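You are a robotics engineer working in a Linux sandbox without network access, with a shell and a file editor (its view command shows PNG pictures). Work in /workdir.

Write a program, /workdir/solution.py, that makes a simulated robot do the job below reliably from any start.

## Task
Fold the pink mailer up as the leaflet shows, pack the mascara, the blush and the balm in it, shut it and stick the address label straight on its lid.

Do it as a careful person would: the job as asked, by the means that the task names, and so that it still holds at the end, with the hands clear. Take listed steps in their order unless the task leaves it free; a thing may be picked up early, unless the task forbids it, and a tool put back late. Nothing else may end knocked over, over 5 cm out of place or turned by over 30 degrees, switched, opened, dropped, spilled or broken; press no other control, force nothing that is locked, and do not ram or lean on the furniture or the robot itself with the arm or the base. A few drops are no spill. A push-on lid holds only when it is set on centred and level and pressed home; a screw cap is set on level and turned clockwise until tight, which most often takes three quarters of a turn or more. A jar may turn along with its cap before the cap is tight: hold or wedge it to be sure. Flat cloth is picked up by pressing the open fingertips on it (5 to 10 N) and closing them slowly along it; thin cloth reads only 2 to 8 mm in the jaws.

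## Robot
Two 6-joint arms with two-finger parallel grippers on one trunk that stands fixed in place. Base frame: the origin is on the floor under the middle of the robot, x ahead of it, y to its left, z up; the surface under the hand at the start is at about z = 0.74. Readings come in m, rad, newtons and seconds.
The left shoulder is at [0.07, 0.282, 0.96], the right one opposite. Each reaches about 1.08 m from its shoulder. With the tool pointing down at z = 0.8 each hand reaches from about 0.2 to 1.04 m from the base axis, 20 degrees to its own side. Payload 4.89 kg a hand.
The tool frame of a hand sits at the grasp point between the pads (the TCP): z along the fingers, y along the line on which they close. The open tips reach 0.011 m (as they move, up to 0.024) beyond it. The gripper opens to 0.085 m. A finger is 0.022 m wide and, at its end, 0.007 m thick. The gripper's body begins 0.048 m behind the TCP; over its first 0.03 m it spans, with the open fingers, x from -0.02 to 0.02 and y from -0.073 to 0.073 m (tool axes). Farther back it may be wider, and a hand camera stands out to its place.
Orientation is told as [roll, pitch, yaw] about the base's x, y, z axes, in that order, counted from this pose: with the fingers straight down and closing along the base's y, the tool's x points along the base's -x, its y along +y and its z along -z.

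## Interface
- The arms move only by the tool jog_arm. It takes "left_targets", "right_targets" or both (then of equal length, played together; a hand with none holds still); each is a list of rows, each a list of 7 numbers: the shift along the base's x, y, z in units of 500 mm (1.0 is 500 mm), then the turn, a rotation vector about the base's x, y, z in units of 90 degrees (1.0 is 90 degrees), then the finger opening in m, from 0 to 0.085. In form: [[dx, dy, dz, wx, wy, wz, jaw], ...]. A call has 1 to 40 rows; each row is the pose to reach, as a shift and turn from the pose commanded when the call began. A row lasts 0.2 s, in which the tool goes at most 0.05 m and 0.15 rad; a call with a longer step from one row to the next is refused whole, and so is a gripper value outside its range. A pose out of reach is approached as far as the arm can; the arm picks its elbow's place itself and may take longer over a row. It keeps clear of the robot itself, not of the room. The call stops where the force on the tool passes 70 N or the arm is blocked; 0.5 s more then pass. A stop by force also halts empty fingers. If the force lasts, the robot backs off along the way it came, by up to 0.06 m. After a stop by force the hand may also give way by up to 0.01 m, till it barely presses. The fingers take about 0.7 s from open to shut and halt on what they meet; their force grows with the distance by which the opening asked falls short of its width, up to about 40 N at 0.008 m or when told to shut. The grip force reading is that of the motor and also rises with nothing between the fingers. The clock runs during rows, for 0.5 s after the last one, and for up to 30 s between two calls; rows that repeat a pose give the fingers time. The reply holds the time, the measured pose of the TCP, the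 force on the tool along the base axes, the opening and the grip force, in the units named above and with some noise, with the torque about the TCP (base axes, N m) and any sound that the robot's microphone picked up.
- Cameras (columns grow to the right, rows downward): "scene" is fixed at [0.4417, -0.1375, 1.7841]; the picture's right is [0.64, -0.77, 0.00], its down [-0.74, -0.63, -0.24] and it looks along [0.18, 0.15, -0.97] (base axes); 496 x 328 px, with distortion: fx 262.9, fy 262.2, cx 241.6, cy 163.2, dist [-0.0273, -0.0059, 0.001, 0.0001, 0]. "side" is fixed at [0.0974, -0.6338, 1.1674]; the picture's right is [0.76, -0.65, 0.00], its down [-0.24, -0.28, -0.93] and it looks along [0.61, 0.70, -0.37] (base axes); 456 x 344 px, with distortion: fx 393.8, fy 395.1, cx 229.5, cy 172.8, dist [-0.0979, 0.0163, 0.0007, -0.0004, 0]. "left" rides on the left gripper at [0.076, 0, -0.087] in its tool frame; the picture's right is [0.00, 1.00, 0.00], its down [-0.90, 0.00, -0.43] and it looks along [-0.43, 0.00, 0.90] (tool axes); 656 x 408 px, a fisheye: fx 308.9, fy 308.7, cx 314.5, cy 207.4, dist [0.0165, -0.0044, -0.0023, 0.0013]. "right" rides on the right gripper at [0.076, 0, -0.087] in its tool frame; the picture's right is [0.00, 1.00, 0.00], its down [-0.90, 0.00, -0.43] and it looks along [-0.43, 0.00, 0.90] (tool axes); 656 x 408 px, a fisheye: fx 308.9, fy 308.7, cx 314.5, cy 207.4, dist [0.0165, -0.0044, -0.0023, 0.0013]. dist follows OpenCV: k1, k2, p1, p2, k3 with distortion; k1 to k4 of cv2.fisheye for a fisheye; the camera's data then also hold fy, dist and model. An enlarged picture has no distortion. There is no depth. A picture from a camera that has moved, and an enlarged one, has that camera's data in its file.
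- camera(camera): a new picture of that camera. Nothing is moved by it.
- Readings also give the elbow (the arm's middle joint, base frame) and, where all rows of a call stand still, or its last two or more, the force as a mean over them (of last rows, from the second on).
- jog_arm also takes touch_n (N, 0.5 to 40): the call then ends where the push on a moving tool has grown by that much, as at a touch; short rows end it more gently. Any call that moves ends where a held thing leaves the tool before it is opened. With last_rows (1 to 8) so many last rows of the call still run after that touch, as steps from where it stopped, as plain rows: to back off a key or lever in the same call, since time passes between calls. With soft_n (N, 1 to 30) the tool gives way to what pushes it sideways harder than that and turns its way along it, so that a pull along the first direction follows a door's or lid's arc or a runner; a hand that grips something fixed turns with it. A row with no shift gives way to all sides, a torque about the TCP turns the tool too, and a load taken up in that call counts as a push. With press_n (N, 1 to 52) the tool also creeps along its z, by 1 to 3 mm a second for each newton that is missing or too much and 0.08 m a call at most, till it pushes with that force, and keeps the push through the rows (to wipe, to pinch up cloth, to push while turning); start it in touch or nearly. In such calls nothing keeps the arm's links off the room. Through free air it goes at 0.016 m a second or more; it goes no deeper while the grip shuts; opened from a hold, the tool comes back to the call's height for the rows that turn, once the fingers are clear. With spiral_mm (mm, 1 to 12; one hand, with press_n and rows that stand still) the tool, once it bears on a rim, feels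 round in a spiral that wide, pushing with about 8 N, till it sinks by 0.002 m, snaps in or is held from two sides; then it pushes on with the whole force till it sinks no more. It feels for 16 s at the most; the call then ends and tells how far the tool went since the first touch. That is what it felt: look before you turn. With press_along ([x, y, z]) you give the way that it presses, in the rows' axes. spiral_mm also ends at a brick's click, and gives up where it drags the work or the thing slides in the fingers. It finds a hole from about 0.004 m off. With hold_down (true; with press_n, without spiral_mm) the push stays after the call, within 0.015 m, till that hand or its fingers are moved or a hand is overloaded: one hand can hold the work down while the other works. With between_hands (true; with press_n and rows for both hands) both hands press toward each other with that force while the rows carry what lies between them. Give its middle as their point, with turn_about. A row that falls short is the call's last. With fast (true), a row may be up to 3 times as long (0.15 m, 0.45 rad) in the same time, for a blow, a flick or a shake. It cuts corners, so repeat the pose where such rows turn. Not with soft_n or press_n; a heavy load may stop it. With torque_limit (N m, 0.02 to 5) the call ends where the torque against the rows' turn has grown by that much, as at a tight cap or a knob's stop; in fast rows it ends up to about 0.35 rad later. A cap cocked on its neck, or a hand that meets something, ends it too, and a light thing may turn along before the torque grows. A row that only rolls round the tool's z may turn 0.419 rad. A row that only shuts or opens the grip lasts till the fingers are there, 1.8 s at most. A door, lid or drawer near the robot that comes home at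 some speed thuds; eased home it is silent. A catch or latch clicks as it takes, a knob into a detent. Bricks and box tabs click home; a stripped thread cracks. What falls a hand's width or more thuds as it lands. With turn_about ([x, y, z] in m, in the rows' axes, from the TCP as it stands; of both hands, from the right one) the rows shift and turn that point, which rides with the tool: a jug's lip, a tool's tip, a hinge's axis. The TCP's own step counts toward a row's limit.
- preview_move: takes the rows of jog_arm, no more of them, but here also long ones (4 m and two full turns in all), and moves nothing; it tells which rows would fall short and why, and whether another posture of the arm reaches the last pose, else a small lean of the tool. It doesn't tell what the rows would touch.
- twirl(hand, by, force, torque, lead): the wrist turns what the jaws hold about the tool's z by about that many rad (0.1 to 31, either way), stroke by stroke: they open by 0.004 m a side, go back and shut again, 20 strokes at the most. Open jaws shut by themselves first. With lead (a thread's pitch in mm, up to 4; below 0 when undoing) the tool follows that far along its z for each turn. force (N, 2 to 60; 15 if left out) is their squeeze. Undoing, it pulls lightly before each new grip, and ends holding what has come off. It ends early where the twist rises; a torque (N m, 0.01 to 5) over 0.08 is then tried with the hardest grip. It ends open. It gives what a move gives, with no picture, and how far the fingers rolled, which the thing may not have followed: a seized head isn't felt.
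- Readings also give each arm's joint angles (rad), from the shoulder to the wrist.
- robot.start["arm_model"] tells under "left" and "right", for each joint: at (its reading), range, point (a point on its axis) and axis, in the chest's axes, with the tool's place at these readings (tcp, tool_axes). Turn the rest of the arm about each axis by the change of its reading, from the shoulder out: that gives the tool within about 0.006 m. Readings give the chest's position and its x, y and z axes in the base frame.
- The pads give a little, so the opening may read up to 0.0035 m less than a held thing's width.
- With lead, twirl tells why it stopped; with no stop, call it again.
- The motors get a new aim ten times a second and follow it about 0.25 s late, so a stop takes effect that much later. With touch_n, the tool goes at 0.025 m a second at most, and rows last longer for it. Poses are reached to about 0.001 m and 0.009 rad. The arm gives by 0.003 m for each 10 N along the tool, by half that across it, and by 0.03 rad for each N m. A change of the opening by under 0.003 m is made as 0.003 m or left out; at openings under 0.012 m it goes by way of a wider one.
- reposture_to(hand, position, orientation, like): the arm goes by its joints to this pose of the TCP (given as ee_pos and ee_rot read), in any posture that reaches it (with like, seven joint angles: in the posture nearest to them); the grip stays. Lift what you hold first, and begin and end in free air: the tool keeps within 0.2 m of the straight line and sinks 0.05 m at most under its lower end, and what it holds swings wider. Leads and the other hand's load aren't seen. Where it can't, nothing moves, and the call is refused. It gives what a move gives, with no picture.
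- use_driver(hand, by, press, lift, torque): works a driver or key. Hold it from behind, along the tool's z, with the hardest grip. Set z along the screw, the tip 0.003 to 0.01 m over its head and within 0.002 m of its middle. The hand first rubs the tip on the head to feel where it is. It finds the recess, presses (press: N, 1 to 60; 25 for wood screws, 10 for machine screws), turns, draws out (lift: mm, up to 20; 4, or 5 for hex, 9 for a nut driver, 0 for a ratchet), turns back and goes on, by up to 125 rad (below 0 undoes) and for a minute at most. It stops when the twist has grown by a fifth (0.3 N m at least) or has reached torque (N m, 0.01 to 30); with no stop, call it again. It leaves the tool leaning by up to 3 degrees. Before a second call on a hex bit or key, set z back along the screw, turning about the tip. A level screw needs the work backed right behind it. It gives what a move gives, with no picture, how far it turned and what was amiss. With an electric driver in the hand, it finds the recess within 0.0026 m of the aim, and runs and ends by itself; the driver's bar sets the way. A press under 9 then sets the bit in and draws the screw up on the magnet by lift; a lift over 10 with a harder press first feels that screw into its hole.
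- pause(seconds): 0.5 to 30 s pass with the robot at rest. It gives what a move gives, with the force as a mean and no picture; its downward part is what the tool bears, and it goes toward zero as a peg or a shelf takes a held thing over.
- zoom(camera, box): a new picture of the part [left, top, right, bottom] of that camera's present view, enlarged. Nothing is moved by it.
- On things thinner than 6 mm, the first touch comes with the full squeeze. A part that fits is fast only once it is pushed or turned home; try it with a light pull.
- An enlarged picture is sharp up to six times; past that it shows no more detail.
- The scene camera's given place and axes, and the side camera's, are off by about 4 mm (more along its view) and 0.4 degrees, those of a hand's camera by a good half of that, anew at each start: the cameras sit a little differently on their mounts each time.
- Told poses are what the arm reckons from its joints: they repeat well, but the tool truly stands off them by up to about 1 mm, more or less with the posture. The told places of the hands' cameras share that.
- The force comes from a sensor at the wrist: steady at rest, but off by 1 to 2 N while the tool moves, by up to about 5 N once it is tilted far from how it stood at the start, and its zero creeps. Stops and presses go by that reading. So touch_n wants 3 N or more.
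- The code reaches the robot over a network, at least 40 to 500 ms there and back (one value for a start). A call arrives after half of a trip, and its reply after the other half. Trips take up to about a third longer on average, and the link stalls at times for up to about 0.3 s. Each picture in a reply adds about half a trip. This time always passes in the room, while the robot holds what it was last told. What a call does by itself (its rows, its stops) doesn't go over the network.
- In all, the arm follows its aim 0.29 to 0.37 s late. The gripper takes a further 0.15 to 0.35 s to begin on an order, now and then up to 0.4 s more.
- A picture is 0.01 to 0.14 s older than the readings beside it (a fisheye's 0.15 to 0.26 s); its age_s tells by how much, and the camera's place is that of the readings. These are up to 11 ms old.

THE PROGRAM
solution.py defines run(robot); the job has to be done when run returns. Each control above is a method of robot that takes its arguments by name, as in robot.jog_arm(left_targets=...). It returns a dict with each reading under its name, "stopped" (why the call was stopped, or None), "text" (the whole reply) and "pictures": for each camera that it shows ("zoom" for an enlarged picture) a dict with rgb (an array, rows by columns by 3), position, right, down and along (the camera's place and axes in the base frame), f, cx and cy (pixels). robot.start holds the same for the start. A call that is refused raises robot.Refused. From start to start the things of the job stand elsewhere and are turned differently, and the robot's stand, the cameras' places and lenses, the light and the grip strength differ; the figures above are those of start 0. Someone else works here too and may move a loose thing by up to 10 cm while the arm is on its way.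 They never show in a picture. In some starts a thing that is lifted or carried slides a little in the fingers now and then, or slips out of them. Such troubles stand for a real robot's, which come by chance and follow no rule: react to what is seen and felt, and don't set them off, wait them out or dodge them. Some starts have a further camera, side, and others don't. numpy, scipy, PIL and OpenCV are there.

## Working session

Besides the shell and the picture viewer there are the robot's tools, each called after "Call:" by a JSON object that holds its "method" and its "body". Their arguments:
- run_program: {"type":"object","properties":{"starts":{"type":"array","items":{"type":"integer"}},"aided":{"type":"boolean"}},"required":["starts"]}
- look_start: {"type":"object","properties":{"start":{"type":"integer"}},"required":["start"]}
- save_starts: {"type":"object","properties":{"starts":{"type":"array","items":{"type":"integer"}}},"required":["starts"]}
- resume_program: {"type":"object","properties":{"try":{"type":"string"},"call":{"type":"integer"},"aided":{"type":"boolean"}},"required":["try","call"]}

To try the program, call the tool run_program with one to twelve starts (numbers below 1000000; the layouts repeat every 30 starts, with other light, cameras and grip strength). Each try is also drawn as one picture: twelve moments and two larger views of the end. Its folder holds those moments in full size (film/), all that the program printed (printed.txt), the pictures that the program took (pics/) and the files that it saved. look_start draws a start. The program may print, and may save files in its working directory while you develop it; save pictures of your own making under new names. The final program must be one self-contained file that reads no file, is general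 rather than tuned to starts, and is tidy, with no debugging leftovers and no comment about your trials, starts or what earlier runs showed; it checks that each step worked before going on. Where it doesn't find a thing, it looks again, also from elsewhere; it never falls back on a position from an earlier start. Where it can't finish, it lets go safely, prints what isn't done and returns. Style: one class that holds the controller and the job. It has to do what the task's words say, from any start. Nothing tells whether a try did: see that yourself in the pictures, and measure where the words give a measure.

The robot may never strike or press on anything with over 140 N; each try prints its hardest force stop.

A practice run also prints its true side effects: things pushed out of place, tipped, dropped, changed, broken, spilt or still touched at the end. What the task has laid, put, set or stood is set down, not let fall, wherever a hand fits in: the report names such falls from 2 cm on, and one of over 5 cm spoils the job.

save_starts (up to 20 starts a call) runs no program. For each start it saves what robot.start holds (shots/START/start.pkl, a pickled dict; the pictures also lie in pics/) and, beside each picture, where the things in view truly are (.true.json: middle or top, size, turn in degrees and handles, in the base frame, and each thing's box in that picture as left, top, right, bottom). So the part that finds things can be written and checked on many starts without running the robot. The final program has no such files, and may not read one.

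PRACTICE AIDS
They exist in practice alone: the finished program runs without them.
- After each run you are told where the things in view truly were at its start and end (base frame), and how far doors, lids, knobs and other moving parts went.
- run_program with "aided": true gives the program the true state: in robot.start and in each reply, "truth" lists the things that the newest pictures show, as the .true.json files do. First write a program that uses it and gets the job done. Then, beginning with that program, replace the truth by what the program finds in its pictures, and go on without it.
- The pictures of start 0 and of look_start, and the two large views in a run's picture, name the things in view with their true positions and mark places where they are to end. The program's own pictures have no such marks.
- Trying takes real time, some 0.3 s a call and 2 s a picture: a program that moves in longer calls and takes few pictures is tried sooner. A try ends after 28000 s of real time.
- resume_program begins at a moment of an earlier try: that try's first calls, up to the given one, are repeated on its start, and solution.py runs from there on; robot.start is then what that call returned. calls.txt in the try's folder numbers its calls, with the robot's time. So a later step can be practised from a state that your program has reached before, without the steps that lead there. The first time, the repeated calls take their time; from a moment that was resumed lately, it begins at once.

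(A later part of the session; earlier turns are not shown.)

```bash
cd /workdir && cat src/a_head.py src/b_motion.py
```

```text
"""Fold a mailer box, pack three cosmetics in it, shut it and stick the address label on its lid.

Lengths are in mm and angles in degrees. A place is (x, y, bearing) on the table, in the base frame.
Points of a thing are given in its own frame, with z counted from the table top. The mailer's frame
sits in the middle of its base, with X to its right and Y toward its lid.
"""
import re
from contextlib import suppress
from functools import partial

import cv2
import numpy as np
from scipy.optimize import least_squares
from scipy.spatial import cKDTree
from scipy.spatial.transform import Rotation

X, Y, Z = np.eye(3)
DOWN = np.diag([-1.0, 1.0, -1.0])
SIDE = {"left": -1, "right": 1}
OTHER = {"left": "right", "right": "left"}
OUTWARD = {"left": 180, "right": 0}

TABLE_TOP = 740
FACING = -90  # bearing of a thing whose front faces the robot
HIGH = 290  # fingertips at this height clear the upright lid
WORK_Y = range(20, 111, 10)  # the mailer is worked on as far from the wall as the label feeder allows
FRONT_DEPTH = 100  # with the base this far behind the table's edge, the front wall juts out
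SIDES_DEPTH = 18  # with the base here, the front corners of both side flaps jut out
LOCK_DEPTH = 85  # with the base here, the box cannot tip over the table's edge
EARS_X = 475  # nearer than this, an arm that reaches for a front ear meets the robot
PACK_X = 640  # far enough out for the hands to lean toward the robot
STROKE = 60  # how far two hands can turn the flat mailer in one go
GRIP_HEIGHT = 7
EAR_REST = 55
FLAP_REST = 18
ROLL_LEAN = 34  # leant so far, a hand that pinches a side wall reaches its top with the palm
HANDOVER = 37  # the arms that pinch the wings can follow the lid this far
TRIES = 3
PIVOT = np.array([0, 50, 0])  # middle of the flat mailer
LID_HINGE = np.array([0, 61.5, 64.7])
LID_LENGTH = 119
LID_TOP = 66

# Length, width, height, and the spot (X, Y) in the mailer; packed in this order.
ITEMS = {"blush": (66, 44, 17, (-4, 8)), "mascara": (95, 32, 18, (-55, 4)), "balm": (44, 44, 16, (54, -14))}
LABEL_SIZE = (91, 96)
LABEL_PINCH = 35  # how far in front of the label's middle the fingertips hold it
FEEDER_SIZE = (120, 118)
FEEDER_TOP = 75
FEEDER_BEHIND_LABEL = 34.5
BEARINGS = {"mailer": range(-180, 180, 5), "label": range(-150, -29, 5), "balm": [FACING]}


def sin(degrees):
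    return np.sin(np.radians(degrees))


def cos(degrees):
    return np.cos(np.radians(degrees))


def wrap(degrees, period=360):
    return (degrees + period / 2) % period - period / 2


def turn(axis, degrees):
    return Rotation.from_rotvec(np.radians(degrees) * np.asarray(axis, float)).as_matrix()


def heading(degrees):
    return np.array([cos(degrees), sin(degrees), 0])


def forward(degrees):
    """Direction tipped from straight up toward the mailer's front."""
    return np.array([0, -sin(degrees), cos(degrees)])


def to_base(place, points):
    return np.asarray(points, float) @ turn(Z, place[2]).T + [place[0], place[1], TABLE_TOP]


def to_local(place, points):
    return (np.asarray(points, float) - [place[0], place[1], TABLE_TOP]) @ turn(Z, place[2])


def outline(corners, z=0.0):
    """Points every few mm round a level polygon."""
    corners = np.array([(x, y, z) for x, y in corners])
    sides = zip(corners, np.roll(corners, -1, axis=0))
    return np.vstack([np.linspace(a, b, int(np.linalg.norm(b - a) / 4) + 1, endpoint=False) for a, b in sides])


def rectangle(size, z=0.0, y=0.0):
    return outline(np.array([(-1, -1), (1, -1), (1, 1), (-1, 1)]) * size / 2 + (0, y), z)


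def mailer_panels():
    """Name -> (parent, point on the hinge, direction away from the hinge, outline) of the flat mailer."""
    def across(half):
        return half + [(-x, y) for x, y in half[::-1]]

    def along(half):
        return half + [(x, -y) for x, y in half[::-1]]

    ear = [(99.5, 64.5), (157, 64.5), (157, 106), (133, 120), (99.5, 122)]
    wing = [(93 + w, 127 + w * w / 55) for w in np.linspace(0, 53, 8)] + [(146, 219), (93, 237)]
    tuck_corner = [(67.5 + 20 * cos(a), 281.5 + 20 * sin(a)) for a in range(0, 91, 15)]
    front = [(2, -113), (8, -116), (11, -124), (100, -124), (100, -61.5)]
    inner = [(173, 58), (234, 56), (234, 43), (237, 41), (237, 23), (234, 21)]
    panels = {
        "base": (None, 0, Y, across([(103, -61.5), (103, 61.5)])),
        "front wall": ("base", 61.5, -Y, across(front)),
        "back wall": ("base", 61.5, Y, across([(100, 61.5), (100, 125)])),
        "lid": ("back wall", 125, Y, across([(93, 125), (93, 244)])),
        "tuck flap": ("lid", 244, Y, across([(87.5, 244)] + tuck_corner)),
    }
    for side, sign in SIDE.items():
        for name, parent, hinge, corners in (
                ("front ear", "front wall", 99.5, [(x, -y) for x, y in ear]),
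                ("back ear", "back wall", 99.5, ear),
                ("lid wing", "lid", 93, wing),
                ("outer wall", "base", 103, along([(103, 63), (166.5, 63)])),
                ("wall top", f"{side} outer wall", 166.5, along([(166.5, 61), (173, 59)])),
                ("inner wall", f"{side} wall top", 173, along(inner))):
            panels[f"{side} {name}"] = (parent, hinge, sign * X, [(sign * x, y) for x, y in corners])
    return {name: (parent, hinge * away + 1.2 * Z, away, outline(corners, 1.2))
            for name, (parent, hinge, away, corners) in panels.items()}


PANELS = mailer_panels()
FLAT = np.vstack([rim for *_, rim in PANELS.values()])[::3]
# The parts of the feeder's black top that show to the left of the label, to its right and behind it.
FEEDER_RIMS = [rectangle((6, 100), y=35) - 53 * X, rectangle((6, 100), y=35) + 53 * X, rectangle((110, 34), y=71)]


class MailerJob:
    """Controller and job. A step that goes wrong raises RuntimeError; the caller looks and tries again."""

    def __init__(self, robot):
        self.robot = robot
        self.reply = robot.start
        self.aim = {hand: self.measured(hand) for hand in SIDE}
        self.jaw = {hand: min(85, self.width(hand)) for hand in SIDE}
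        self.clicks = 0
        self.mounts = {camera: np.zeros(6) for camera in ("scene", "left", "right")}
        self.places = {}
        self.folds = dict.fromkeys(PANELS, 0.0)
        self.unchecked = []
        self.last_look = (None, [])
        self.table_edge = None
        self.work_y = WORK_Y[0]
        self.twist = 0
        self.smoothed = False

    # ------------------------------------------------------------------ moving

    def measured(self, hand):
        axes = Rotation.from_euler("xyz", self.reply[f"{hand}_ee_rot"]).as_matrix() @ DOWN
        return np.array(self.reply[f"{hand}_ee_pos"]) * 1000, axes

    def width(self, hand):
        return self.reply[f"{hand}_gripper_width"] * 1000

    def load(self, hand):
        """Force with which the hand presses down."""
        return self.reply[f"{hand}_wrist_force"][2]

    @staticmethod
    def overhang(jaw):
        """How far the fingertips reach beyond the grasp point at this opening."""
        return np.interp(jaw or 0, [0, 15, 30, 50, 70, 85], [24, 24.3, 23.3, 21, 16.2, 11])

    def fingertip(self, hand):
        position, axes = self.measured(hand)
        return to_local(self.places["mailer"], position + axes[:, 2] * self.overhang(self.width(hand)))

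    def oriented(self, tip, wrist, camera, jaw=None, place=None):
        """Pose with the fingertips at tip, and the wrist and the camera in the given directions."""
        place = self.places["mailer"] if place is None else place
        camera = camera - wrist * (camera @ wrist)
        camera = camera / np.linalg.norm(camera)
        axes = turn(Z, place[2]) @ np.column_stack([camera, np.cross(camera, wrist), -wrist])
        return to_base(place, tip) - axes[:, 2] * self.overhang(jaw), axes, jaw

    def pose(self, tip, cam=-90, lean=(0, 0), jaw=None, place=None):
        """Pose of an upright hand with its camera at bearing cam, then leant (toward bearing, by degrees)."""
        tilt = turn(heading(lean[0] + 90), lean[1])
        return self.oriented(tip, tilt @ Z, tilt @ heading(cam), jaw, place)

    def raised(self, hand, by, jaw=None):
        position, axes = self.aim[hand]
        return position + by * Z, axes, jaw

    def rows(self, paths, step, swing):
        """Cut the hands' lists of poses into rows that keep in step with each other."""
        rows = {hand: [(*self.aim[hand], self.jaw[hand])] for hand in paths}
        for index in range(max(map(len, paths.values()))):
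            legs = {}
            for hand, path in paths.items():
                position, axes, jaw = path[min(index, len(path) - 1)]
                start, start_axes, start_jaw = rows[hand][-1]
                spin = Rotation.from_matrix(axes @ start_axes.T).as_rotvec()
                legs[hand] = position - start, spin, start_jaw if jaw is None else jaw
            count = int(np.ceil(max(max(np.linalg.norm(shift) / step, np.linalg.norm(spin) / swing, 1)
                                    for shift, spin, _ in legs.values())))
            for hand, (shift, spin, jaw) in legs.items():
                start, start_axes, _ = rows[hand][-1]
                rows[hand] += [(start + shift * t, Rotation.from_rotvec(spin * t).as_matrix() @ start_axes, jaw)
                               for t in np.arange(1, count + 1) / count]
        return {hand: poses[1:] for hand, poses in rows.items()}

    def targets(self, hand, rows):
        start, start_axes = self.aim[hand]
        return [[*((position - start) / 500).tolist(),
                 *(Rotation.from_matrix(axes @ start_axes.T).as_rotvec() / (np.pi / 2)).tolist(),
                 float(jaw) / 1000] for position, axes, jaw in rows]

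    def move(self, paths, step=40, swing=0.13, rest=0, carrying=False, **options):
        """Take each hand through a pose or a list of poses. Tells whether a touch ended the move."""
        paths = {hand: path if isinstance(path, list) else [path] for hand, path in paths.items()}
        rows = {hand: poses + poses[-1:] * rest for hand, poses in self.rows(paths, step, swing).items()}
        done, total = 0, max(map(len, rows.values()))
        while done < total:
            part = {hand: poses[done:done + 40] for hand, poses in rows.items()}
            targets = {f"{hand}_targets": self.targets(hand, poses) for hand, poses in part.items()}
            self.reply = self.robot.jog_arm(**targets, **options)
            self.clicks += "".join(re.findall(r"heard:.*", self.reply["text"])).count("click")
            stopped = self.reply["stopped"]
            misses = [self.settle(hand, poses[-1], stopped or "press_n" in options)
                      for hand, poses in part.items()]
            if not stopped:
                if max(misses) > 22:
                    raise RuntimeError("a pose was out of reach")
                done += 40
            elif "left the tool" in stopped and not carrying:
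                # Fingers that only push a flap are taken for holding it.
                done += max(1, int(re.search(r"row (\d+)", stopped).group(1)) - 1)
            elif "touch_n" in options and "changed" in stopped:
                return True
            else:
                raise RuntimeError(stopped)
        return False

    def settle(self, hand, pose, interrupted):
        """Note where the hand is aimed after a call, and tell by how much it missed the pose."""
        position, axes, self.jaw[hand] = pose
        miss = np.linalg.norm(self.measured(hand)[0] - position)
        free = np.linalg.norm(self.reply[f"{hand}_wrist_force"]) < 2.5
        adrift = interrupted or miss > 22 or (free and miss > 1.6)
        self.aim[hand] = self.measured(hand) if adrift else (position, axes)
        return miss

    def grip(self, hands, jaw, rest=2):
        """Set the jaws. An arm eases off while it lets go of a load, but its commanded pose stays."""
        aim = dict(self.aim)
        self.move({hand: self.raised(hand, 0, jaw) for hand in hands}, rest=rest)
        self.aim = aim

    def hold_down(self, hand, x, y, lean, cam=-90):
        """Pin the card to the table with shut fingertips; the push stays on until let_go."""
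        spots = [self.pose((x, y, z), cam, lean, jaw=0) for z in (HIGH, 8 + 5.4 * sin(lean[1]))]
        self.move({hand: spots}, rest=1)
        self.move({hand: self.raised(hand, 0)}, rest=6, press_n=25, press_along=[0, 0, -1], hold_down=True)
        if self.load(hand) < 12 or not -3 < self.fingertip(hand)[2] < 11:
            raise RuntimeError("the card is not pinned to the table")

    def let_go(self, hand):
        self.move({hand: self.raised(hand, 45)}, rest=1)
        self.aim[hand] = self.measured(hand)

    def rise(self, hands=tuple(SIDE)):
        """Lift the hands straight up, clear of everything on the table."""
        gaps = {hand: TABLE_TOP + HIGH - self.aim[hand][0][2] for hand in hands}
        paths = {hand: self.raised(hand, gap) for hand, gap in gaps.items() if gap > 30}
        if paths:
            self.move(paths)

    def make_way(self):
        """Take both hands high up to the sides of the work place, with their cameras toward the robot."""
        place = (max(500, self.places["mailer"][0]), self.work_y, FACING)
        self.rise()
        self.move({hand: self.pose((sign * 240, 0, HIGH), place=place) for hand, sign in SIDE.items()})

    def back_off(self):
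        """Draw both hands out along their fingers after a mishap, the one that holds the work last."""
        for hand in sorted(SIDE, key=self.load):
            position, axes = self.aim[hand]
            if position[2] < TABLE_TOP + HIGH - 30:
                with suppress(RuntimeError, self.robot.Refused):
                    if self.width(hand) > 1.5:
                        self.grip([hand], min(85, self.width(hand) + 14))
                    self.move({hand: (position - 70 * axes[:, 2], axes, None)}, step=15, rest=1)
                self.aim[hand] = self.measured(hand)
        for hand in SIDE:
            with suppress(RuntimeError, self.robot.Refused):
                self.rise([hand])
```

```bash
cd /workdir && cat src/c_vision.py src/d_layout.py
```

```text
    # ------------------------------------------------------------------ seeing

    def picture(self, camera):
        return self.developed(camera, self.robot.camera(camera=camera)["pictures"][camera])

    @staticmethod
    def developed(camera, shot):
        """Add a map for each colour that is looked for, scaled so that 1 is the threshold."""
        image = cv2.GaussianBlur(np.asarray(shot["rgb"], np.float32), (0, 0), 0.8) + 2
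        pixels = image[::4, ::4].reshape(-1, 3)
        pixels = pixels[pixels.max(axis=1) < 250]
        chroma, cast = np.log(pixels[:, ::2] / pixels[:, 1:2]), np.zeros(2)
        for width in (0.2, 0.12, 0.06, 0.06):
            weight = pixels[:, 1] ** 2 * np.exp(-((chroma - cast) ** 2).sum(axis=1) / (2 * width ** 2))
            cast = weight @ chroma / weight.sum()
        red, green, blue = np.moveaxis(image / np.exp([cast[0], 0, cast[1]]).astype(np.float32), -1, 0)
        total = red + green + blue + 30
        light = green / np.float32(np.percentile(green, 80))
        pink = (red - green - 1.5 * np.maximum(green - blue, 0)) / total / 0.042
        maps = {"light": light, "mailer": pink, "label": light / 0.55, "stuck label": 2 - pink,
                "mascara": np.minimum(red - green, green - blue) / total / 0.033,
                "blush": (green - np.maximum(red, blue)) / total / 0.03,
                "balm": (blue - np.maximum(red, green)) / total / 0.04}
        # The gap between the black fingers would pass for the label on its black feeder.
        maps["label"][int(shot["cy"] + 0.1 * shot["f"]):] = np.nan
        return {**shot, "camera": camera, "maps": maps, "eye": np.array(shot["position"]) * 1000,
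                "axes": np.column_stack([shot["right"], shot["down"], shot["along"]])}

    def project(self, picture, points):
        mount = self.mounts[picture["camera"]]
        rays = (points - picture["eye"]) @ picture["axes"] - mount[:3]
        x, y, z = np.moveaxis(rays + np.cross(rays, np.radians(mount[3:])), -1, 0)
        if picture.get("model") == "fisheye":
            radius = np.maximum(np.hypot(x, y), 1e-6)
            angle = np.minimum(np.arctan2(radius, z), 1.6)
            scale = angle * np.polyval([*picture["dist"][::-1], 1], angle ** 2) / radius
            u, v = x * scale, y * scale
        else:
            k1, k2, p1, p2, k3 = picture.get("dist", np.zeros(5))
            x, y = x / np.maximum(z, 1), y / np.maximum(z, 1)
            square = np.minimum(x * x + y * y, 2)
            scale = np.polyval([k3, k2, k1, 1], square)
            u = x * scale + 2 * p1 * x * y + p2 * (square + 2 * x * x)
            v = y * scale + 2 * p2 * x * y + p1 * (square + 2 * y * y)
        return np.stack([picture["f"] * u + picture["cx"], picture.get("fy", picture["f"]) * v + picture["cy"]], -1)

    @staticmethod
    def sample(image, pixels, beyond=np.nan):
        pixels = pixels.astype(np.float32)
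        return cv2.remap(image, pixels[..., 0], pixels[..., 1], cv2.INTER_LINEAR, borderValue=beyond)

    @staticmethod
    def filled(shape, polygons):
        mask = np.zeros(shape, np.uint8)
        for polygon in polygons:
            cv2.fillPoly(mask, [np.round(polygon * 16).astype(np.int32)], 1, shift=4)
        return mask

    @staticmethod
    def mean_over(image, area):
        return cv2.filter2D(image, -1, np.float32(area / area.sum()), borderType=cv2.BORDER_REPLICATE)

    def faces(self, name, place, eye, folds=None):
        """Outlines, in the base frame, that together cover a thing as it is seen from eye."""
        if name == "mailer":
            return self.mailer_faces(place, eye, folds or self.folds)
        if name not in ITEMS:
            return [to_base(place, rectangle(LABEL_SIZE, FEEDER_TOP if name == "label" else LID_TOP - 1))]
        length, width, height, _ = ITEMS[name]
        if length == width:
            rim = np.array([heading(a) * width / 2 for a in range(0, 360, 10)])
        else:
            rim = rectangle((width, length))
        return [to_base(place, rim + z * Z) for z in np.linspace(0, height, 4)]

    @staticmethod
    def mailer_faces(place, eye, folds):
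        frames, faces = {None: (turn(Z, place[2]), to_base(place, np.zeros(3)))}, []
        for name, (parent, hinge, away, rim) in PANELS.items():
            axes, origin = frames[parent]
            folded = axes @ turn(np.cross(away, Z), folds[name])
            origin = origin + (axes - folded) @ hinge
            frames[name] = folded, origin
            face, normal = rim @ folded.T + origin, folded[:, 2]
            faces.append(face + 1.3 * normal * np.sign((eye - face[0]) @ normal))
        return faces

    def spot(self, name, pictures):
        """Search the whole table for a thing's shape and colour. Gives its rough place and how well it fits."""
        cell = 4
        height = FEEDER_TOP if name == "label" else ITEMS[name][2] if name in ITEMS else 2
        rows, columns = np.mgrid[-520:600:cell, 280:1080:cell]
        grid = np.stack([columns, rows, np.full(rows.shape, TABLE_TOP + height)], -1)
        half = 75 if name == "mailer" else 30
        size = (2 * half + 1,) * 2
        bearings = BEARINGS.get(name, range(-180, 0, 10))
        if name == "mailer" and self.folds["back wall"] > 15:
            bearings = self.places[name][2] + np.arange(-40, 41, 5)
        best = (0, None)
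        for picture in pictures:
            eye = picture["eye"]
            found = np.clip(self.sample(picture["maps"][name], self.project(picture, grid)) - 0.5, 0, 1)
            surely, maybe = np.nan_to_num(found), np.nan_to_num(found, nan=name == "label")
            near = self.places.get(name, eye)[:2] if name == "mailer" else eye[:2]
            for bearing in bearings:
                shadows = [eye + (face - eye) * (TABLE_TOP + height - eye[2]) / (face[:, 2:] - eye[2])
                           for face in self.faces(name, (*near, bearing), eye)]
                inside = self.filled(size, [(face[:, :2] - near) / cell + half for face in shadows])
                if name == "label":
                    around = [self.filled(size, [to_base((0, 0, bearing), rim)[:, :2] / cell + half])
                              for rim in FEEDER_RIMS]
                else:
                    around = [cv2.dilate(inside, np.ones((9, 9), np.uint8)) > inside]
                score = self.mean_over(surely, inside) - np.max([self.mean_over(maybe, area) for area in around], 0)
                index = np.unravel_index(score.argmax(), score.shape)
                if score[index] > best[0]:
                    best = score[index], np.array([*grid[index][:2], bearing], float)
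        return best[1], best[0]

    def edges(self, name, picture, faces, reach):
        """Match the outline of the faces with the nearest edges of the thing's colour in the picture.

        Gives the indices of the matched points, the edge and its normal at each, and how many were in view.
        """
        polygons = [self.project(picture, face) for face in faces]
        mask = self.filled(picture["maps"][name].shape, polygons).astype(np.float32)
        pixels = np.vstack(polygons)
        normals = np.vstack([np.roll(p, -1, axis=0) - np.roll(p, 1, axis=0) for p in polygons])[:, ::-1] * (1, -1)
        normals /= np.linalg.norm(normals, axis=1, keepdims=True) + 1e-9
        ahead, behind = self.sample(mask, pixels[:, None] + normals[:, None] * [[2], [-2]]).T
        index = np.flatnonzero(np.abs(ahead - behind) > 0.9)
        if not len(index):
            return index, pixels[index], normals[index], 0
        pixels, normals = pixels[index], normals[index] * np.sign(behind - ahead)[index, None]
        offsets = np.arange(-reach - 4, reach + 5)
        rays = pixels[:, None] + normals[:, None] * offsets[:, None]
        colour = self.sample(picture["maps"][name], rays) - 1
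        lit = self.sample(picture["maps"]["light"], rays) > (0.22 if name != "label" else 0)
        before, after = colour[:, 3:-4], colour[:, 4:-3]
        falls = ((before > 0) & (after <= 0) & (colour[:, 1:-6] > 0) & (colour[:, 6:-1] < 0) & (colour[:, 7:] < 0)
                 & lit[:, 7:])
        crossing = np.where(falls, offsets[3:-4] + before / np.where(falls, before - after, 1), np.inf)
        nearest = crossing[np.arange(len(index)), np.abs(crossing).argmin(axis=1)]
        hit = np.isfinite(nearest)
        in_view = (lit[:, reach + 8] & (lit[:, reach] | (colour[:, reach] > 0))) | hit
        return index[hit], pixels[hit] + normals[hit] * nearest[hit, None], normals[hit], in_view.sum()

    def fit(self, name, faces, guess, spread, pictures, reaches=(24, 12, 6, 3)):
        """Adjust the values that faces(values, eye) takes until its outline lies on the edges in the pictures.

        Gives the values and the share of the outline in view that lies on an edge.
        """
        guess, spread = np.array(guess, float), np.array(spread, float)
        values = guess

        def misses(values, matches):
            return np.concatenate([
                ((self.project(picture, np.vstack(faces(values, picture["eye"]))[index]) - edge) * normal).sum(1)
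                for picture, (index, edge, normal, _) in zip(pictures, matches)])

        def errors(values, matches, scale):
            miss = misses(values, matches) / scale
            return np.r_[np.sign(miss) * np.sqrt(np.log1p(miss ** 2)), 2 * (values - guess) / spread]

        for reach in reaches:
            matches = [self.edges(name, picture, faces(values, picture["eye"]), reach) for picture in pictures]
            values = least_squares(errors, values, x_scale=spread, max_nfev=8, args=(matches, reach / 3)).x
        in_view = sum(match[3] for match in matches)
        return values, (np.abs(misses(values, matches)) < 2).sum() / max(in_view, 30)

    def measure(self, name, place, pictures):
        return self.fit(name, partial(self.faces, name), place, [10, 10, 10], pictures, (14, 7, 3))

    def read_fold(self, panel, pictures):
        """Take for a crease the angle at which the mailer covers the pink in the pictures best."""
        def agreement(angle):
            total = -3 * abs(angle - self.folds[panel])
            for picture in pictures:
                maps = picture["maps"]
                faces = self.faces("mailer", self.places["mailer"], picture["eye"], {**self.folds, panel: angle})
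                mask = self.filled(maps["light"].shape, [self.project(picture, face) for face in faces]) > 0
                pink = maps["mailer"][mask] > 1
                total += pink.sum() - (~pink & (maps["light"][mask] > 0.22)).sum()
            return total

        self.folds[panel] = max([self.folds[panel], *range(-40 if panel == "lid" else 0, 101, 10)], key=agreement)

    def read_mailer(self, pictures, doubtful):
        """Read the doubtful creases roughly, then fit the place and all loose creases. Tells how well they fit."""
        def faces(values, eye):
            return self.faces("mailer", values[:3], eye, {**self.folds, **dict(zip(panels, values[3:]))})

        for panel in doubtful:
            self.read_fold(panel, pictures)
        panels = [panel for panel, angle in self.folds.items() if angle not in (0, 90)]
        guess = [*self.places["mailer"], *(self.folds[panel] for panel in panels)]
        values, share = self.fit("mailer", faces, guess, [30, 30, 15] + [6] * len(panels), pictures)
        self.places["mailer"] = values[:3]
        self.folds.update(zip(panels, values[3:]))
        return share

    def view_mailer(self, cam=None):
        """Pictures from both hands, from high above the mailer's left and right; of a shut one, from its front."""
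        middle = PIVOT if self.folds["lid"] < 60 else -70 * Y
        place = (*to_base(self.places["mailer"], middle)[:2], FACING)
        self.rise()
        self.move({hand: self.pose((sign * (115 if cam is None else 150), 0, HIGH), cam or OUTWARD[hand], jaw=85,
                                   place=place) for hand, sign in SIDE.items()}, rest=2)
        return [self.picture(hand) for hand in SIDE]

    def expect(self, folds):
        """Note the angles at which a step is meant to leave creases; the next look checks them."""
        self.folds.update(folds)
        self.unchecked += [panel for panel in folds if panel not in self.unchecked]

    def look(self):
        """Measure where the mailer is and how its creases stand, unless nothing has moved since the last look."""
        if self.reply is self.last_look[0]:
            return self.last_look[1]
        place, folds = self.places["mailer"], dict(self.folds)
        for least in (0.7, 0.65, 0.55):
            pictures = self.view_mailer()
            if self.unchecked:
                # A first round finds the place, so that a shift is not taken for a bent crease.
                self.read_mailer(pictures, self.unchecked)
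                self.folds = dict(folds)
            for doubtful in (self.unchecked, 2 * list(PANELS)[1:]):
                if self.read_mailer(pictures, doubtful) > least:
                    self.unchecked, self.last_look = [], (self.reply, pictures)
                    return pictures
            self.places["mailer"], self.folds = place, dict(folds)
            self.search("mailer")
        raise RuntimeError("the mailer does not look as expected")

    def folded(self, least, *panels):
        self.look()
        return all(self.folds[panel] >= least for panel in panels)

    def search(self, *names):
        """Find things roughly, with the fixed camera and with the hands out to the sides."""
        self.rise()
        for x in (700, 820, 520):
            self.move({hand: self.pose((sign * 330, 0, 330), jaw=85, place=(x, 0, FACING))
                       for hand, sign in SIDE.items()}, rest=2)
            pictures = [self.picture(camera) for camera in self.mounts]
            for name in names:
                place, score = self.spot(name, {"mailer": pictures[:1], "label": pictures[1:]}.get(name, pictures))
                if score > 0.45:
                    self.places[name] = place
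                    names = [other for other in names if other != name]
            if not names:
                return
        raise RuntimeError("not found: " + ", ".join(names))

    def locate(self, name):
        """Measure a cosmetic or the label from close by. Gives the hand that then hovers over it."""
        for _ in range(4):
            before = self.places[name]
            hand = "left" if before[1] > self.work_y else "right"
            y, height = (45, 210) if name == "label" else (-40, 105)
            self.make_way()
            self.move({hand: [self.pose((0, y, z), jaw=85, place=before) for z in (HIGH, height)]}, rest=2)
            picture = self.picture(hand)
            place, score = self.spot(name, [picture])
            if score < 0.45:
                self.search(name)
                continue
            self.places[name], share = self.measure(name, place, [picture])
            if share > 0.3 and np.linalg.norm(self.places[name][:2] - before[:2]) < 30:
                return hand
        raise RuntimeError(f"the {name} cannot be made out")

    def calibrate(self, pictures):
        """Learn from several views of the flat mailer how the hand cameras sit on their mounts."""
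        def faces(values, eye):
            self.mounts.update(left=values[3:9], right=values[9:])
            return self.faces("mailer", values[:3], eye)

        guess = [*self.places["mailer"], *np.zeros(12)]
        values, share = self.fit("mailer", faces, guess, [30, 30, 15] + [2, 2, 2, 0.2, 0.2, 0.2] * 2, pictures)
        good = share > 0.7
        self.mounts.update(left=values[3:9] * good, right=values[9:] * good)
        self.places["mailer"] = values[:3]
        return good

    def find_table_edge(self, pictures):
        """The table's front edge runs along y; the floor in front of it is darker."""
        xs, ys = np.arange(300, 620), np.arange(-400, 450, 5)
        grid = np.stack([*np.meshgrid(xs, ys), np.full((len(ys), len(xs)), TABLE_TOP)], -1)
        steps = []
        for picture in pictures:
            pixels = self.project(picture, grid)
            light = np.log(self.sample(picture["maps"]["light"], pixels))
            light[(light < np.log(0.15)) | (self.sample(picture["maps"]["mailer"], pixels) > 0.5)] = np.nan
            steps.append(light[:, 4:] - light[:, :-4])
        steps = np.vstack(steps)
        seen = np.isfinite(steps).sum(axis=0) > 40
        profile = np.zeros(len(seen))
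        profile[seen] = np.nanmedian(steps[:, seen], axis=0)
        if profile.max() < 0.08:
            raise RuntimeError("the table's edge is not in view")
        peak = np.flatnonzero(profile > 0.6 * profile.max())
        peak = peak[peak > peak[-1] - 8]
        return np.average(xs[2:-2][peak], weights=profile[peak])


    # ------------------------------------------------------------------ making room

    def survey(self):
        self.search("mailer", "label", *ITEMS)
        pictures = self.view_mailer(cam=-90) + self.view_mailer()
        if not self.calibrate(pictures):
            raise RuntimeError("the flat mailer cannot be made out")
        edge = self.find_table_edge(pictures)
        self.locate("label")
        self.table_edge = edge
        feeder = self.feeder()
        gap = cKDTree(to_base(self.places["mailer"], FLAT)[:, :2]).query(feeder)[0].min()
        for self.work_y in WORK_Y:
            beside_hand = feeder[feeder[:, 0] < edge + 200, 1] > self.work_y - 290
            if not beside_hand.any() and self.sweep().query(feeder)[0].min() > min(20, gap - 3):
                break

    def feeder(self):
        rim = np.vstack([rectangle(FEEDER_SIZE, y=FEEDER_BEHIND_LABEL), rectangle(LABEL_SIZE)])
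        return to_base(self.places["label"], rim)[:, :2]

    def sweep(self):
        """Points of the table that the flat mailer passes over on its way to the work place."""
        place = self.places["mailer"]
        start, end = to_base(place, PIVOT)[:2], np.array([self.table_edge + FRONT_DEPTH + PIVOT[1], self.work_y])
        spin = wrap(FACING - place[2])
        route = [(*middle, place[2]) for middle in np.linspace(start, end, 20)]
        route += [(*end, place[2] + part) for part in np.linspace(0, spin, 40)]
        route += [(end[0] - back, end[1], FACING) for back in range(0, FRONT_DEPTH - SIDES_DEPTH, 10)]
        return cKDTree(np.vstack([to_base(stop, FLAT - PIVOT)[:, :2] for stop in route]))

    def room(self, name, points):
        """By how much a cosmetic at these points would clear the mailer's way, the work and the feeder."""
        radius = np.hypot(*ITEMS[name][:2]) / 2
        return np.min([self.sweep().query(points)[0] - radius - 10,
                       np.abs(points[..., 1] - self.work_y) - radius - 195,
                       cKDTree(self.feeder()).query(points)[0] - 60], axis=0)

    def crowded(self):
        """The cosmetics that lie in the way, the outermost first."""
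        names = [name for name in ITEMS if self.room(name, self.places[name][:2]) < 0]
        return sorted(names, key=lambda name: -abs(self.places[name][1] - self.work_y))

    def parking_place(self, name):
        """The nearest free place on the same side of the work."""
        start = self.places[name][:2]
        ys = np.arange(self.work_y + 200, self.work_y + 371, 10) if start[1] > self.work_y else np.arange(-430, 0, 10)
        spots = np.stack(np.meshgrid(self.table_edge + np.arange(70, 401, 10), ys), -1).reshape(-1, 2)
        others = cKDTree([self.places[other][:2] for other in ITEMS if other != name])
        room = np.minimum(self.room(name, spots), others.query(spots)[0] - 115)
        best = np.argmax(np.minimum(room, 15) - 0.05 * np.linalg.norm(spots - start, axis=1))
        return np.array([*spots[best], self.places[name][2]])

    def grasp(self, name):
        """Take hold of a cosmetic where it lies. Gives the hand and its lean, which is away from the feeder."""
        hand = self.locate(name)
        place, (length, width, _, _) = self.places[name], ITEMS[name]
        feeder = self.feeder()
        gap, nearest = cKDTree(feeder).query(place[:2])
        lean = (-90, 0)
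        if length == width and gap < 100:
            x, y = place[:2] - feeder[nearest]
            away = np.degrees(np.arctan2(y, x))
            place[2] = FACING + wrap(away, 180)
            lean = (away - place[2], np.interp(gap, [35, 60], [20, 0]))
        low = GRIP_HEIGHT + 11 * sin(lean[1])
        over = [self.pose(heading(lean[0]) * z * sin(lean[1]) + (low + z) * Z, lean=lean, jaw=width + 24, place=place)
                for z in (100, 20, 0)]
        self.move({hand: over[:2]}, rest=1)
        if self.move({hand: over[2]}, touch_n=5):
            raise RuntimeError(f"the fingers came down on the {name}")
        self.move({hand: self.pose(low * Z, lean=lean, jaw=width - 2.5, place=place)}, rest=3)
        if abs(self.width(hand) - width) > 4 or self.reply[f"{hand}_grasp_force"] < 4:
            raise RuntimeError(f"the {name} is not in the fingers")
        if length > width:
            held, share = self.measure(name, place, [self.picture(hand)])
            if share < 0.4 or np.linalg.norm(held[:2] - place[:2]) > 6:
                raise RuntimeError(f"the {name} is not held by its middle")
        return hand, lean

    def set_down(self, hand, name, pose):
        self.move({hand: pose}, step=15, rest=1, touch_n=5, carrying=True)
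        self.grip([hand], ITEMS[name][1] + 5)

    def carry_height(self, start, end):
        """A cosmetic is carried low, unless its way leads past the feeder."""
        way = np.linspace(start[:2], end[:2], 30)
        return FEEDER_TOP + 25 if cKDTree(self.feeder()).query(way)[0].min() < 70 else 35

    def make_room(self):
        for name in self.crowded():
            hand, lean = self.grasp(name)
            start, goal, jaw = self.places[name], self.parking_place(name), self.jaw[hand]
            low, high = GRIP_HEIGHT + 11 * sin(lean[1]), self.carry_height(start, goal)
            self.move({hand: [self.pose(z * Z, lean=lean, jaw=jaw, place=place)
                              for place, z in ((start, high), (goal, high), (goal, low + 9))]}, step=25, carrying=True)
            self.set_down(hand, name, self.pose(low * Z, lean=lean, jaw=jaw, place=goal))
            self.places[name] = goal

    def slide(self, goal):
        """Drag the mailer toward the goal under two fingertips. They slip a little, so they go a little farther."""
        flat = self.folds["back wall"] < 15
        pivot, radius, lean = (PIVOT, 125, 8) if flat else (12 * Y, 170, 15)
        if max(self.folds[f"{hand} outer wall"] for hand in SIDE) > FLAP_REST:
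            pivot, radius, lean = 5 * Y, 52, 20
        place = self.places["mailer"]
        start, end = to_base(place, pivot)[:2], to_base(goal, pivot)[:2]
        most = STROKE if flat and np.linalg.norm(end - start) < 30 else 5
        spin = np.clip(wrap(goal[2] - place[2]) * 1.15, -most, most)

        def tips(part, z):
            frame = (*(start + (end - start) * part), FACING + spin * (part - 0.55))
            return {hand: self.pose((sign * radius, 0, z), lean=(OUTWARD[hand], lean), jaw=0, place=frame)
                    for hand, sign in SIDE.items()}

        self.make_way()
        self.move(tips(0, 150))
        self.move(tips(0, 10), rest=1)
        self.move(tips(0, -1), step=4, rest=1)
        stops = [tips(part, -1) for part in np.linspace(0, 1.1, 11)[1:]]
        self.move({hand: [stop[hand] for stop in stops] for hand in SIDE}, step=15, rest=1)
        self.move(tips(1.1, 30), rest=1)
        bearing = place[2] + spin / 1.15
        self.places["mailer"] = np.array([*to_base((*end, bearing), -pivot)[:2], bearing])

    def bring(self, x, slack=1):
        """Slide the mailer until it faces the robot with the middle of its base at x."""
        goal = np.array([x, self.work_y, FACING])
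        for _ in range(10):
            self.look()
            miss = self.places["mailer"] - goal
            if np.all(np.abs([*miss[:2], wrap(miss[2])]) < slack * np.array([3.5, 12, 2])):
                return
            self.slide(goal)
        raise RuntimeError("the mailer does not slide into place")
```

```bash
cd /workdir && cat src/e_fold.py
```

```text
    # ------------------------------------------------------------------ folding

    def edge_y(self, x):
        """Where the table's edge runs under the mailer, at its X."""
        place = self.places["mailer"]
        return (place[0] + x * cos(place[2]) - self.table_edge) / sin(place[2])

    def fold_front_wall(self):
        """The wall juts out over the table's edge; a finger comes up under it and bends it well past upright."""
        def push(angle):
            lean = np.interp(angle, [30, 90], [25, 0])
            along, behind = forward(90 - angle), forward(-angle)
            corner = np.array([-28, -61.5, 1.2]) - 1.2 * behind - 5.5 * forward(lean - 90)
            if angle > 90:
                return self.pose(corner + 51 * along, cam=180)
            depth = np.interp(angle, [0, 90], [24, 12])
            return self.pose(corner + 62.5 * along - depth * forward(lean), cam=180, lean=(-90, lean))

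        self.bring(self.table_edge + FRONT_DEPTH)
        self.make_way()
        self.hold_down("right", 5, 40, lean=(90, 20), cam=0)
        self.expect({"front wall": 70})
        self.move({"left": [self.pose((-150, -130, 140), jaw=0)]
                   + [self.pose(tip, 180, (-90, 25)) for tip in ((-28, -155, 40), (-28, -145, -38))]})
        self.move({"left": [push(angle) for angle in range(-12, 140, 6)]}, step=20, rest=2)
        self.move({"left": [push(120), push(100), self.pose((-28, -75, 100), 180), self.pose((-200, -60, 200))]})
        self.let_go("right")

    def raise_back_wall(self):
        """Tip the mailer over the table's edge, get a finger under its raised lid and bend the back wall up."""
        lean = (180, 52)

        def tip_over(z, tilt, x=0, y=0):
            return self.pose((x, self.edge_y(0) + y, z), lean=(-90, tilt), jaw=0)

        def push(angle):
            gap = 1.5 + 13 * sin(angle) + max(31 * cos(angle), -9 * cos(angle))
            return self.pose(np.array([-122, 61.5, 1.2]) + 137 * forward(angle - 90) - gap * forward(angle), 0, lean)

        self.bring(self.table_edge + SIDES_DEPTH)
        self.make_way()
        self.expect({"back wall": 35, "left lid wing": 15})
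        self.move({"left": [self.pose((-170, 100, 140), -45, (180, 25), jaw=0), self.pose((-185, 190, 50), 0, lean)],
                   "right": [tip_over(150, 0, x=60), tip_over(60, 0)]})
        self.move({"right": tip_over(10, 0)})
        self.move({"right": tip_over(-5, 0)}, step=5, rest=1)
        self.move({"right": tip_over(-5, 22)}, swing=0.05, rest=1)
        self.move({"left": [self.pose((-170, 192, 13), 0, lean), self.pose((-122, 192, 13), 0, lean), push(20)]})
        self.move({"right": [tip_over(-5, 10), tip_over(30, 10)]}, step=10, swing=0.05)
        self.move({"right": tip_over(30, 15, -20, 40)})
        self.move({"right": tip_over(-3, 15, -20, 40)}, step=8, rest=1)
        self.move({"left": [push(angle) for angle in np.linspace(20, 98, 10)]}, rest=2)
        self.move({"left": [push(angle) for angle in np.linspace(95, 40, 5)]})
        self.move({"left": [self.pose((-185, 190, 65), 0, lean), self.pose((-220, 150, 200), -45, (180, 25))],
                   "right": tip_over(100, 10, y=20)})

    def push_lid(self, angle):
        """Pose of the left hand behind the end of the straight lid, with the back wall at this angle."""
        lean = np.interp(angle, [40, 80], [13, 0])
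        reach = 240 * forward(angle - 90) - 22 * forward(-lean) if angle < 90 else 218 * forward(angle - 90)
        tip = np.array([0, 61.5, 1.2]) + reach - 1.5 * forward(angle) + 11 * forward(-90 - lean)
        return self.pose(tip, lean=(90, lean), jaw=0)

    def fold_back_wall(self):
        start = self.folds["back wall"] - 8
        behind = 61.5 + 240 * cos(start) + 25
        self.make_way()
        self.expect({"back wall": 66})
        self.move({"left": [self.pose((x, behind, 240 * sin(start) + z), jaw=0) for x, z in ((-190, 90), (0, 90), (0, 0))]})
        self.hold_down("right", 158, 12, lean=(0, 42))
        self.move({"left": [self.push_lid(angle) for angle in np.linspace(start, 142, 22)]}, rest=2)
        self.move({"left": [self.push_lid(angle) for angle in np.linspace(142, 58, 8)]})
        self.rise(["left"])
        self.let_go("right")

    def fold_ears(self, hand):
        """Bend in both ears on a hand's side, while the other hand pins the base."""
        sign = SIDE[hand]

        def at(tip, end):
            # At the back ear the hand also leans forward, away from the lid's wing.
            return self.pose(tip, lean=(OUTWARD[hand] - sign * 15 * (end > 0), 40), jaw=0)

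        def push(end, wall, angle):
            up, inward = forward(end * (wall - 90)), forward(end * wall)
            along, normal = sign * X * cos(angle) + inward * sin(angle), inward * cos(angle) - sign * X * sin(angle)
            spot = np.array([sign * 99.5, end * 61.5, 1.2]) + 36 * up + 38 * along
            pad = np.abs(turn(Z, self.places["mailer"][2]) @ normal @ at(spot, end)[1]) @ (11, 5.4, 0)
            return at(spot - normal * (1.5 + pad), end)

        if self.places["mailer"][0] < EARS_X - 12:
            self.bring(EARS_X)
        self.make_way()
        self.hold_down(OTHER[hand], -sign * 30, 15, lean=(OUTWARD[OTHER[hand]], 20))
        self.move({hand: at((sign * 190, 0, 110), 0)})
        for end, name in ((-1, "front"), (1, "back")):
            wall = self.folds[f"{name} wall"]
            if self.folds[f"{hand} {name} ear"] < EAR_REST:
                self.expect({f"{hand} {name} ear": 70})
                near = [at((sign * x, end * y, z), end) for x, y, z in ((185, 60, 70), (170, 120, 45))]
                self.move({hand: near + [push(end, wall, angle) for angle in (-30, *range(-10, 141, 10))]}, rest=2)
                self.move({hand: [push(end, wall, angle) for angle in range(120, 50, -20)]
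                           + [at((sign * 170, end * 45, 60), end)]})
        self.let_go(OTHER[hand])

    def pin_base(self, hand):
        """Pin the base from one side, leaving room for the other hand on the opposite side wall."""
        self.make_way()
        self.hold_down(hand, SIDE[hand] * 30, -5, lean=(OUTWARD[hand], 22), cam=OUTWARD[hand])

    def lift_flap(self, hand, top):
        """Path that takes a finger under a side flap and up to top; a flat flap is met beyond the table's edge."""
        sign = SIDE[hand]
        y = np.clip(self.edge_y(sign * 215) - 22, -56, -44)

        def under(angle):
            lean = np.interp(angle, [10, 75], [35, 10])
            depth = np.interp(angle, [75, 95], [28, 40])
            x = 103 + 134 * cos(angle) + 1.5 * sin(angle) - depth * sin(lean) + 13 * cos(lean)
            z = 1.2 + 134 * sin(angle) - 1.5 * cos(angle) - depth * cos(lean) - 13 * sin(lean)
            part = np.interp(angle, [30, 70], [0, 1])
            return self.pose((sign * x, y + part * (-20 - y), z), lean=(OUTWARD[hand] - sign * 10 * part, lean), jaw=0)

        above, beside, below = (self.pose((sign * x, y, z), lean=(OUTWARD[hand], 35), jaw=0)
                                for x, z in ((230, 170), (265, 40), (255, -45)))
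        rest = self.folds[f"{hand} outer wall"]
        if rest < FLAP_REST:
            return [above, beside, below, *map(under, (-8, 0, 8, *range(15, top + 1, 5)))]
        return [above, beside, *map(under, np.linspace(np.clip(rest - 12, 15, 40), top, 11))]

    def raise_flap(self, hand):
        """Crease a side flap upward, so that it will not jam against the ears once these stand upright."""
        if abs(self.edge_y(SIDE[hand] * 215) + SIDES_DEPTH) > 12:
            self.bring(self.table_edge + SIDES_DEPTH)
        path = self.lift_flap(hand, 95)
        self.pin_base(OTHER[hand])
        self.expect({f"{hand} outer wall": 40})
        self.move({hand: path + path[-5:-14:-4] + path[:1]})
        self.let_go(OTHER[hand])

    def roll_pose(self, hand, outer, curl):
        """Open hand whose outer finger stays behind the outer wall while the inner one draws the inner wall down.

        outer is the outer wall's angle and curl that of the inner wall against it.
        """
        def ray(angle):
            return np.array([cos(angle), sin(angle)])

        top = outer + min(99, curl * np.interp(curl, [60, 125], [0.6, 0.8]))
        reach = np.interp(curl, [80, 140, 160, 180], [42, 55, 56, 51])
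        x, z = ((103, 1.2) + 63.5 * ray(outer) + 6.5 * ray(top) + reach * ray(outer + curl)
                + 1.5 * ray(outer + curl - 90) + (np.interp(curl, [70, 100], [5, 0]), 0))
        jaw = np.clip(104.7 - x, 9.5, 64) if curl > 85 else 64
        return self.pose((SIDE[hand] * (x + jaw / 2), 20, z + 11 * sin(ROLL_LEAN)), lean=(-90, ROLL_LEAN), jaw=jaw)

    def draw_walls_upright(self, hand):
        """Stand the front and back walls up by drawing the slanted top edges of a hand's ears together.

        The two edges lie farther apart than the hand opens, so the back one is fetched first.
        """
        def grab(wall, lift):
            """Distance from the box's middle, and height, of the finger that lies on an ear."""
            return np.array([55.5 - 43.5 * sin(wall) + 51.5 * cos(wall), 43.5 * cos(wall) + 51.5 * sin(wall) + lift])

        def at(x, back, front):
            span = (back[0] + front[0], back[1] - front[1])
            tip = (SIDE[hand] * x, (back[0] - front[0]) / 2, (back[1] + front[1]) / 2)
            tilt = np.degrees(np.arctan2(span[1], span[0]))
            return self.pose(tip, OUTWARD[hand], (-90, tilt), min(83, np.hypot(*span)))

        back, front = (np.clip(self.folds[f"{end} wall"], 50, 70) for end in ("back", "front"))
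        x = 103 + 45 * cos(np.mean([self.folds[f"{hand} {end} ear"] for end in ("back", "front")]))
        waiting = np.array([81 - grab(back, 0)[0], 76])
        fetch = [at(x, grab(back, -3), waiting), at(x, grab(back + 7, -3), (waiting + grab(front, 9)) / 2),
                 at(x, grab(back + 14, -3), grab(front, 7)), at(x, grab(back + 14, -3), grab(front, -3))]
        # The ears are also drawn inward, or they would press the side flap down.
        squeeze = [at(x - inward, grab(b, -4), grab(f, -5)) for inward, b, f in
                   np.linspace((0, back + 14, front), (18, 87, 89), 5)[1:]]
        self.move({hand: [at(x, grab(back, z), waiting + (0, z)) for z in (55, 8)]}, rest=1)
        self.move({hand: fetch + squeeze}, step=2, rest=1)

    def lock_side(self, hand):
        """Stand a side wall up, roll its inner wall over the ears and press its tabs into their slots."""
        helper = OTHER[hand]
        first = self.folds[f"{helper} outer wall"] < 80
        if first and self.edge_y(0) > 15 - LOCK_DEPTH:
            self.bring(self.table_edge + LOCK_DEPTH, slack=3)
        path = self.lift_flap(hand, 70)
        self.pin_base(helper)
        self.expect({f"{hand} outer wall": 90, f"{hand} wall top": 90, f"{hand} inner wall": 90})
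        self.move({hand: path + [self.roll_pose(hand, *angles)
                                 for angles in ((80, 15), (86, 28), (88, 40), (88, 52), (90, 65), (90, 80))]})
        self.let_go(helper)
        self.move({helper: self.raised(helper, 70)})
        if first:
            self.draw_walls_upright(helper)
        for curls in ((95, 110, 125), (135, 145, 152, 158, 164), (170, 175, 180)):
            self.move({hand: [self.roll_pose(hand, 90, curl) for curl in curls]}, step=4)
            if self.load(hand) > 14 and curls[-1] < 180:
                raise RuntimeError("the inner wall does not roll in")
        self.seat_tabs(hand, 2 if first else 4)
        self.folds.update({f"{hand} front ear": 90, f"{hand} back ear": 90})
        self.expect({"front wall": 85, "back wall": 85})

    def seat_tabs(self, hand, clicks):
        """Straddle the doubled wall and press on it with the palm, until so many tabs have clicked home in all."""
        def at(z, jaw):
            return self.pose((SIDE[hand] * 99.8, 20, z), lean=(-90, ROLL_LEAN), jaw=jaw)

        self.grip([hand], 6, rest=4)
        # A pinch lines the tabs up with their slots, but its friction takes up part of the push.
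        for depth, jaw in ((3, 10.5), (-4, 10.5), (-6, 7), (-11, 10.5)):
            if jaw != self.jaw[hand]:
                self.grip([hand], jaw, rest=3)
            self.move({hand: at(depth, jaw)}, step=3, rest=2)
            if self.clicks >= clicks:
                break
        self.grip([hand], 14, rest=3)
        self.move({hand: at(22, 14)}, rest=1)
        self.grip([hand], 50)
        self.move({hand: [at(100, 50), self.pose((SIDE[hand] * 170, -30, 160))]})
        self.let_go(OTHER[hand])
        if self.clicks < clicks:
            raise RuntimeError("the tabs did not click home")

    def locked(self, hand, clicks):
        return self.folded(80, f"{hand} outer wall") and self.clicks >= clicks
```

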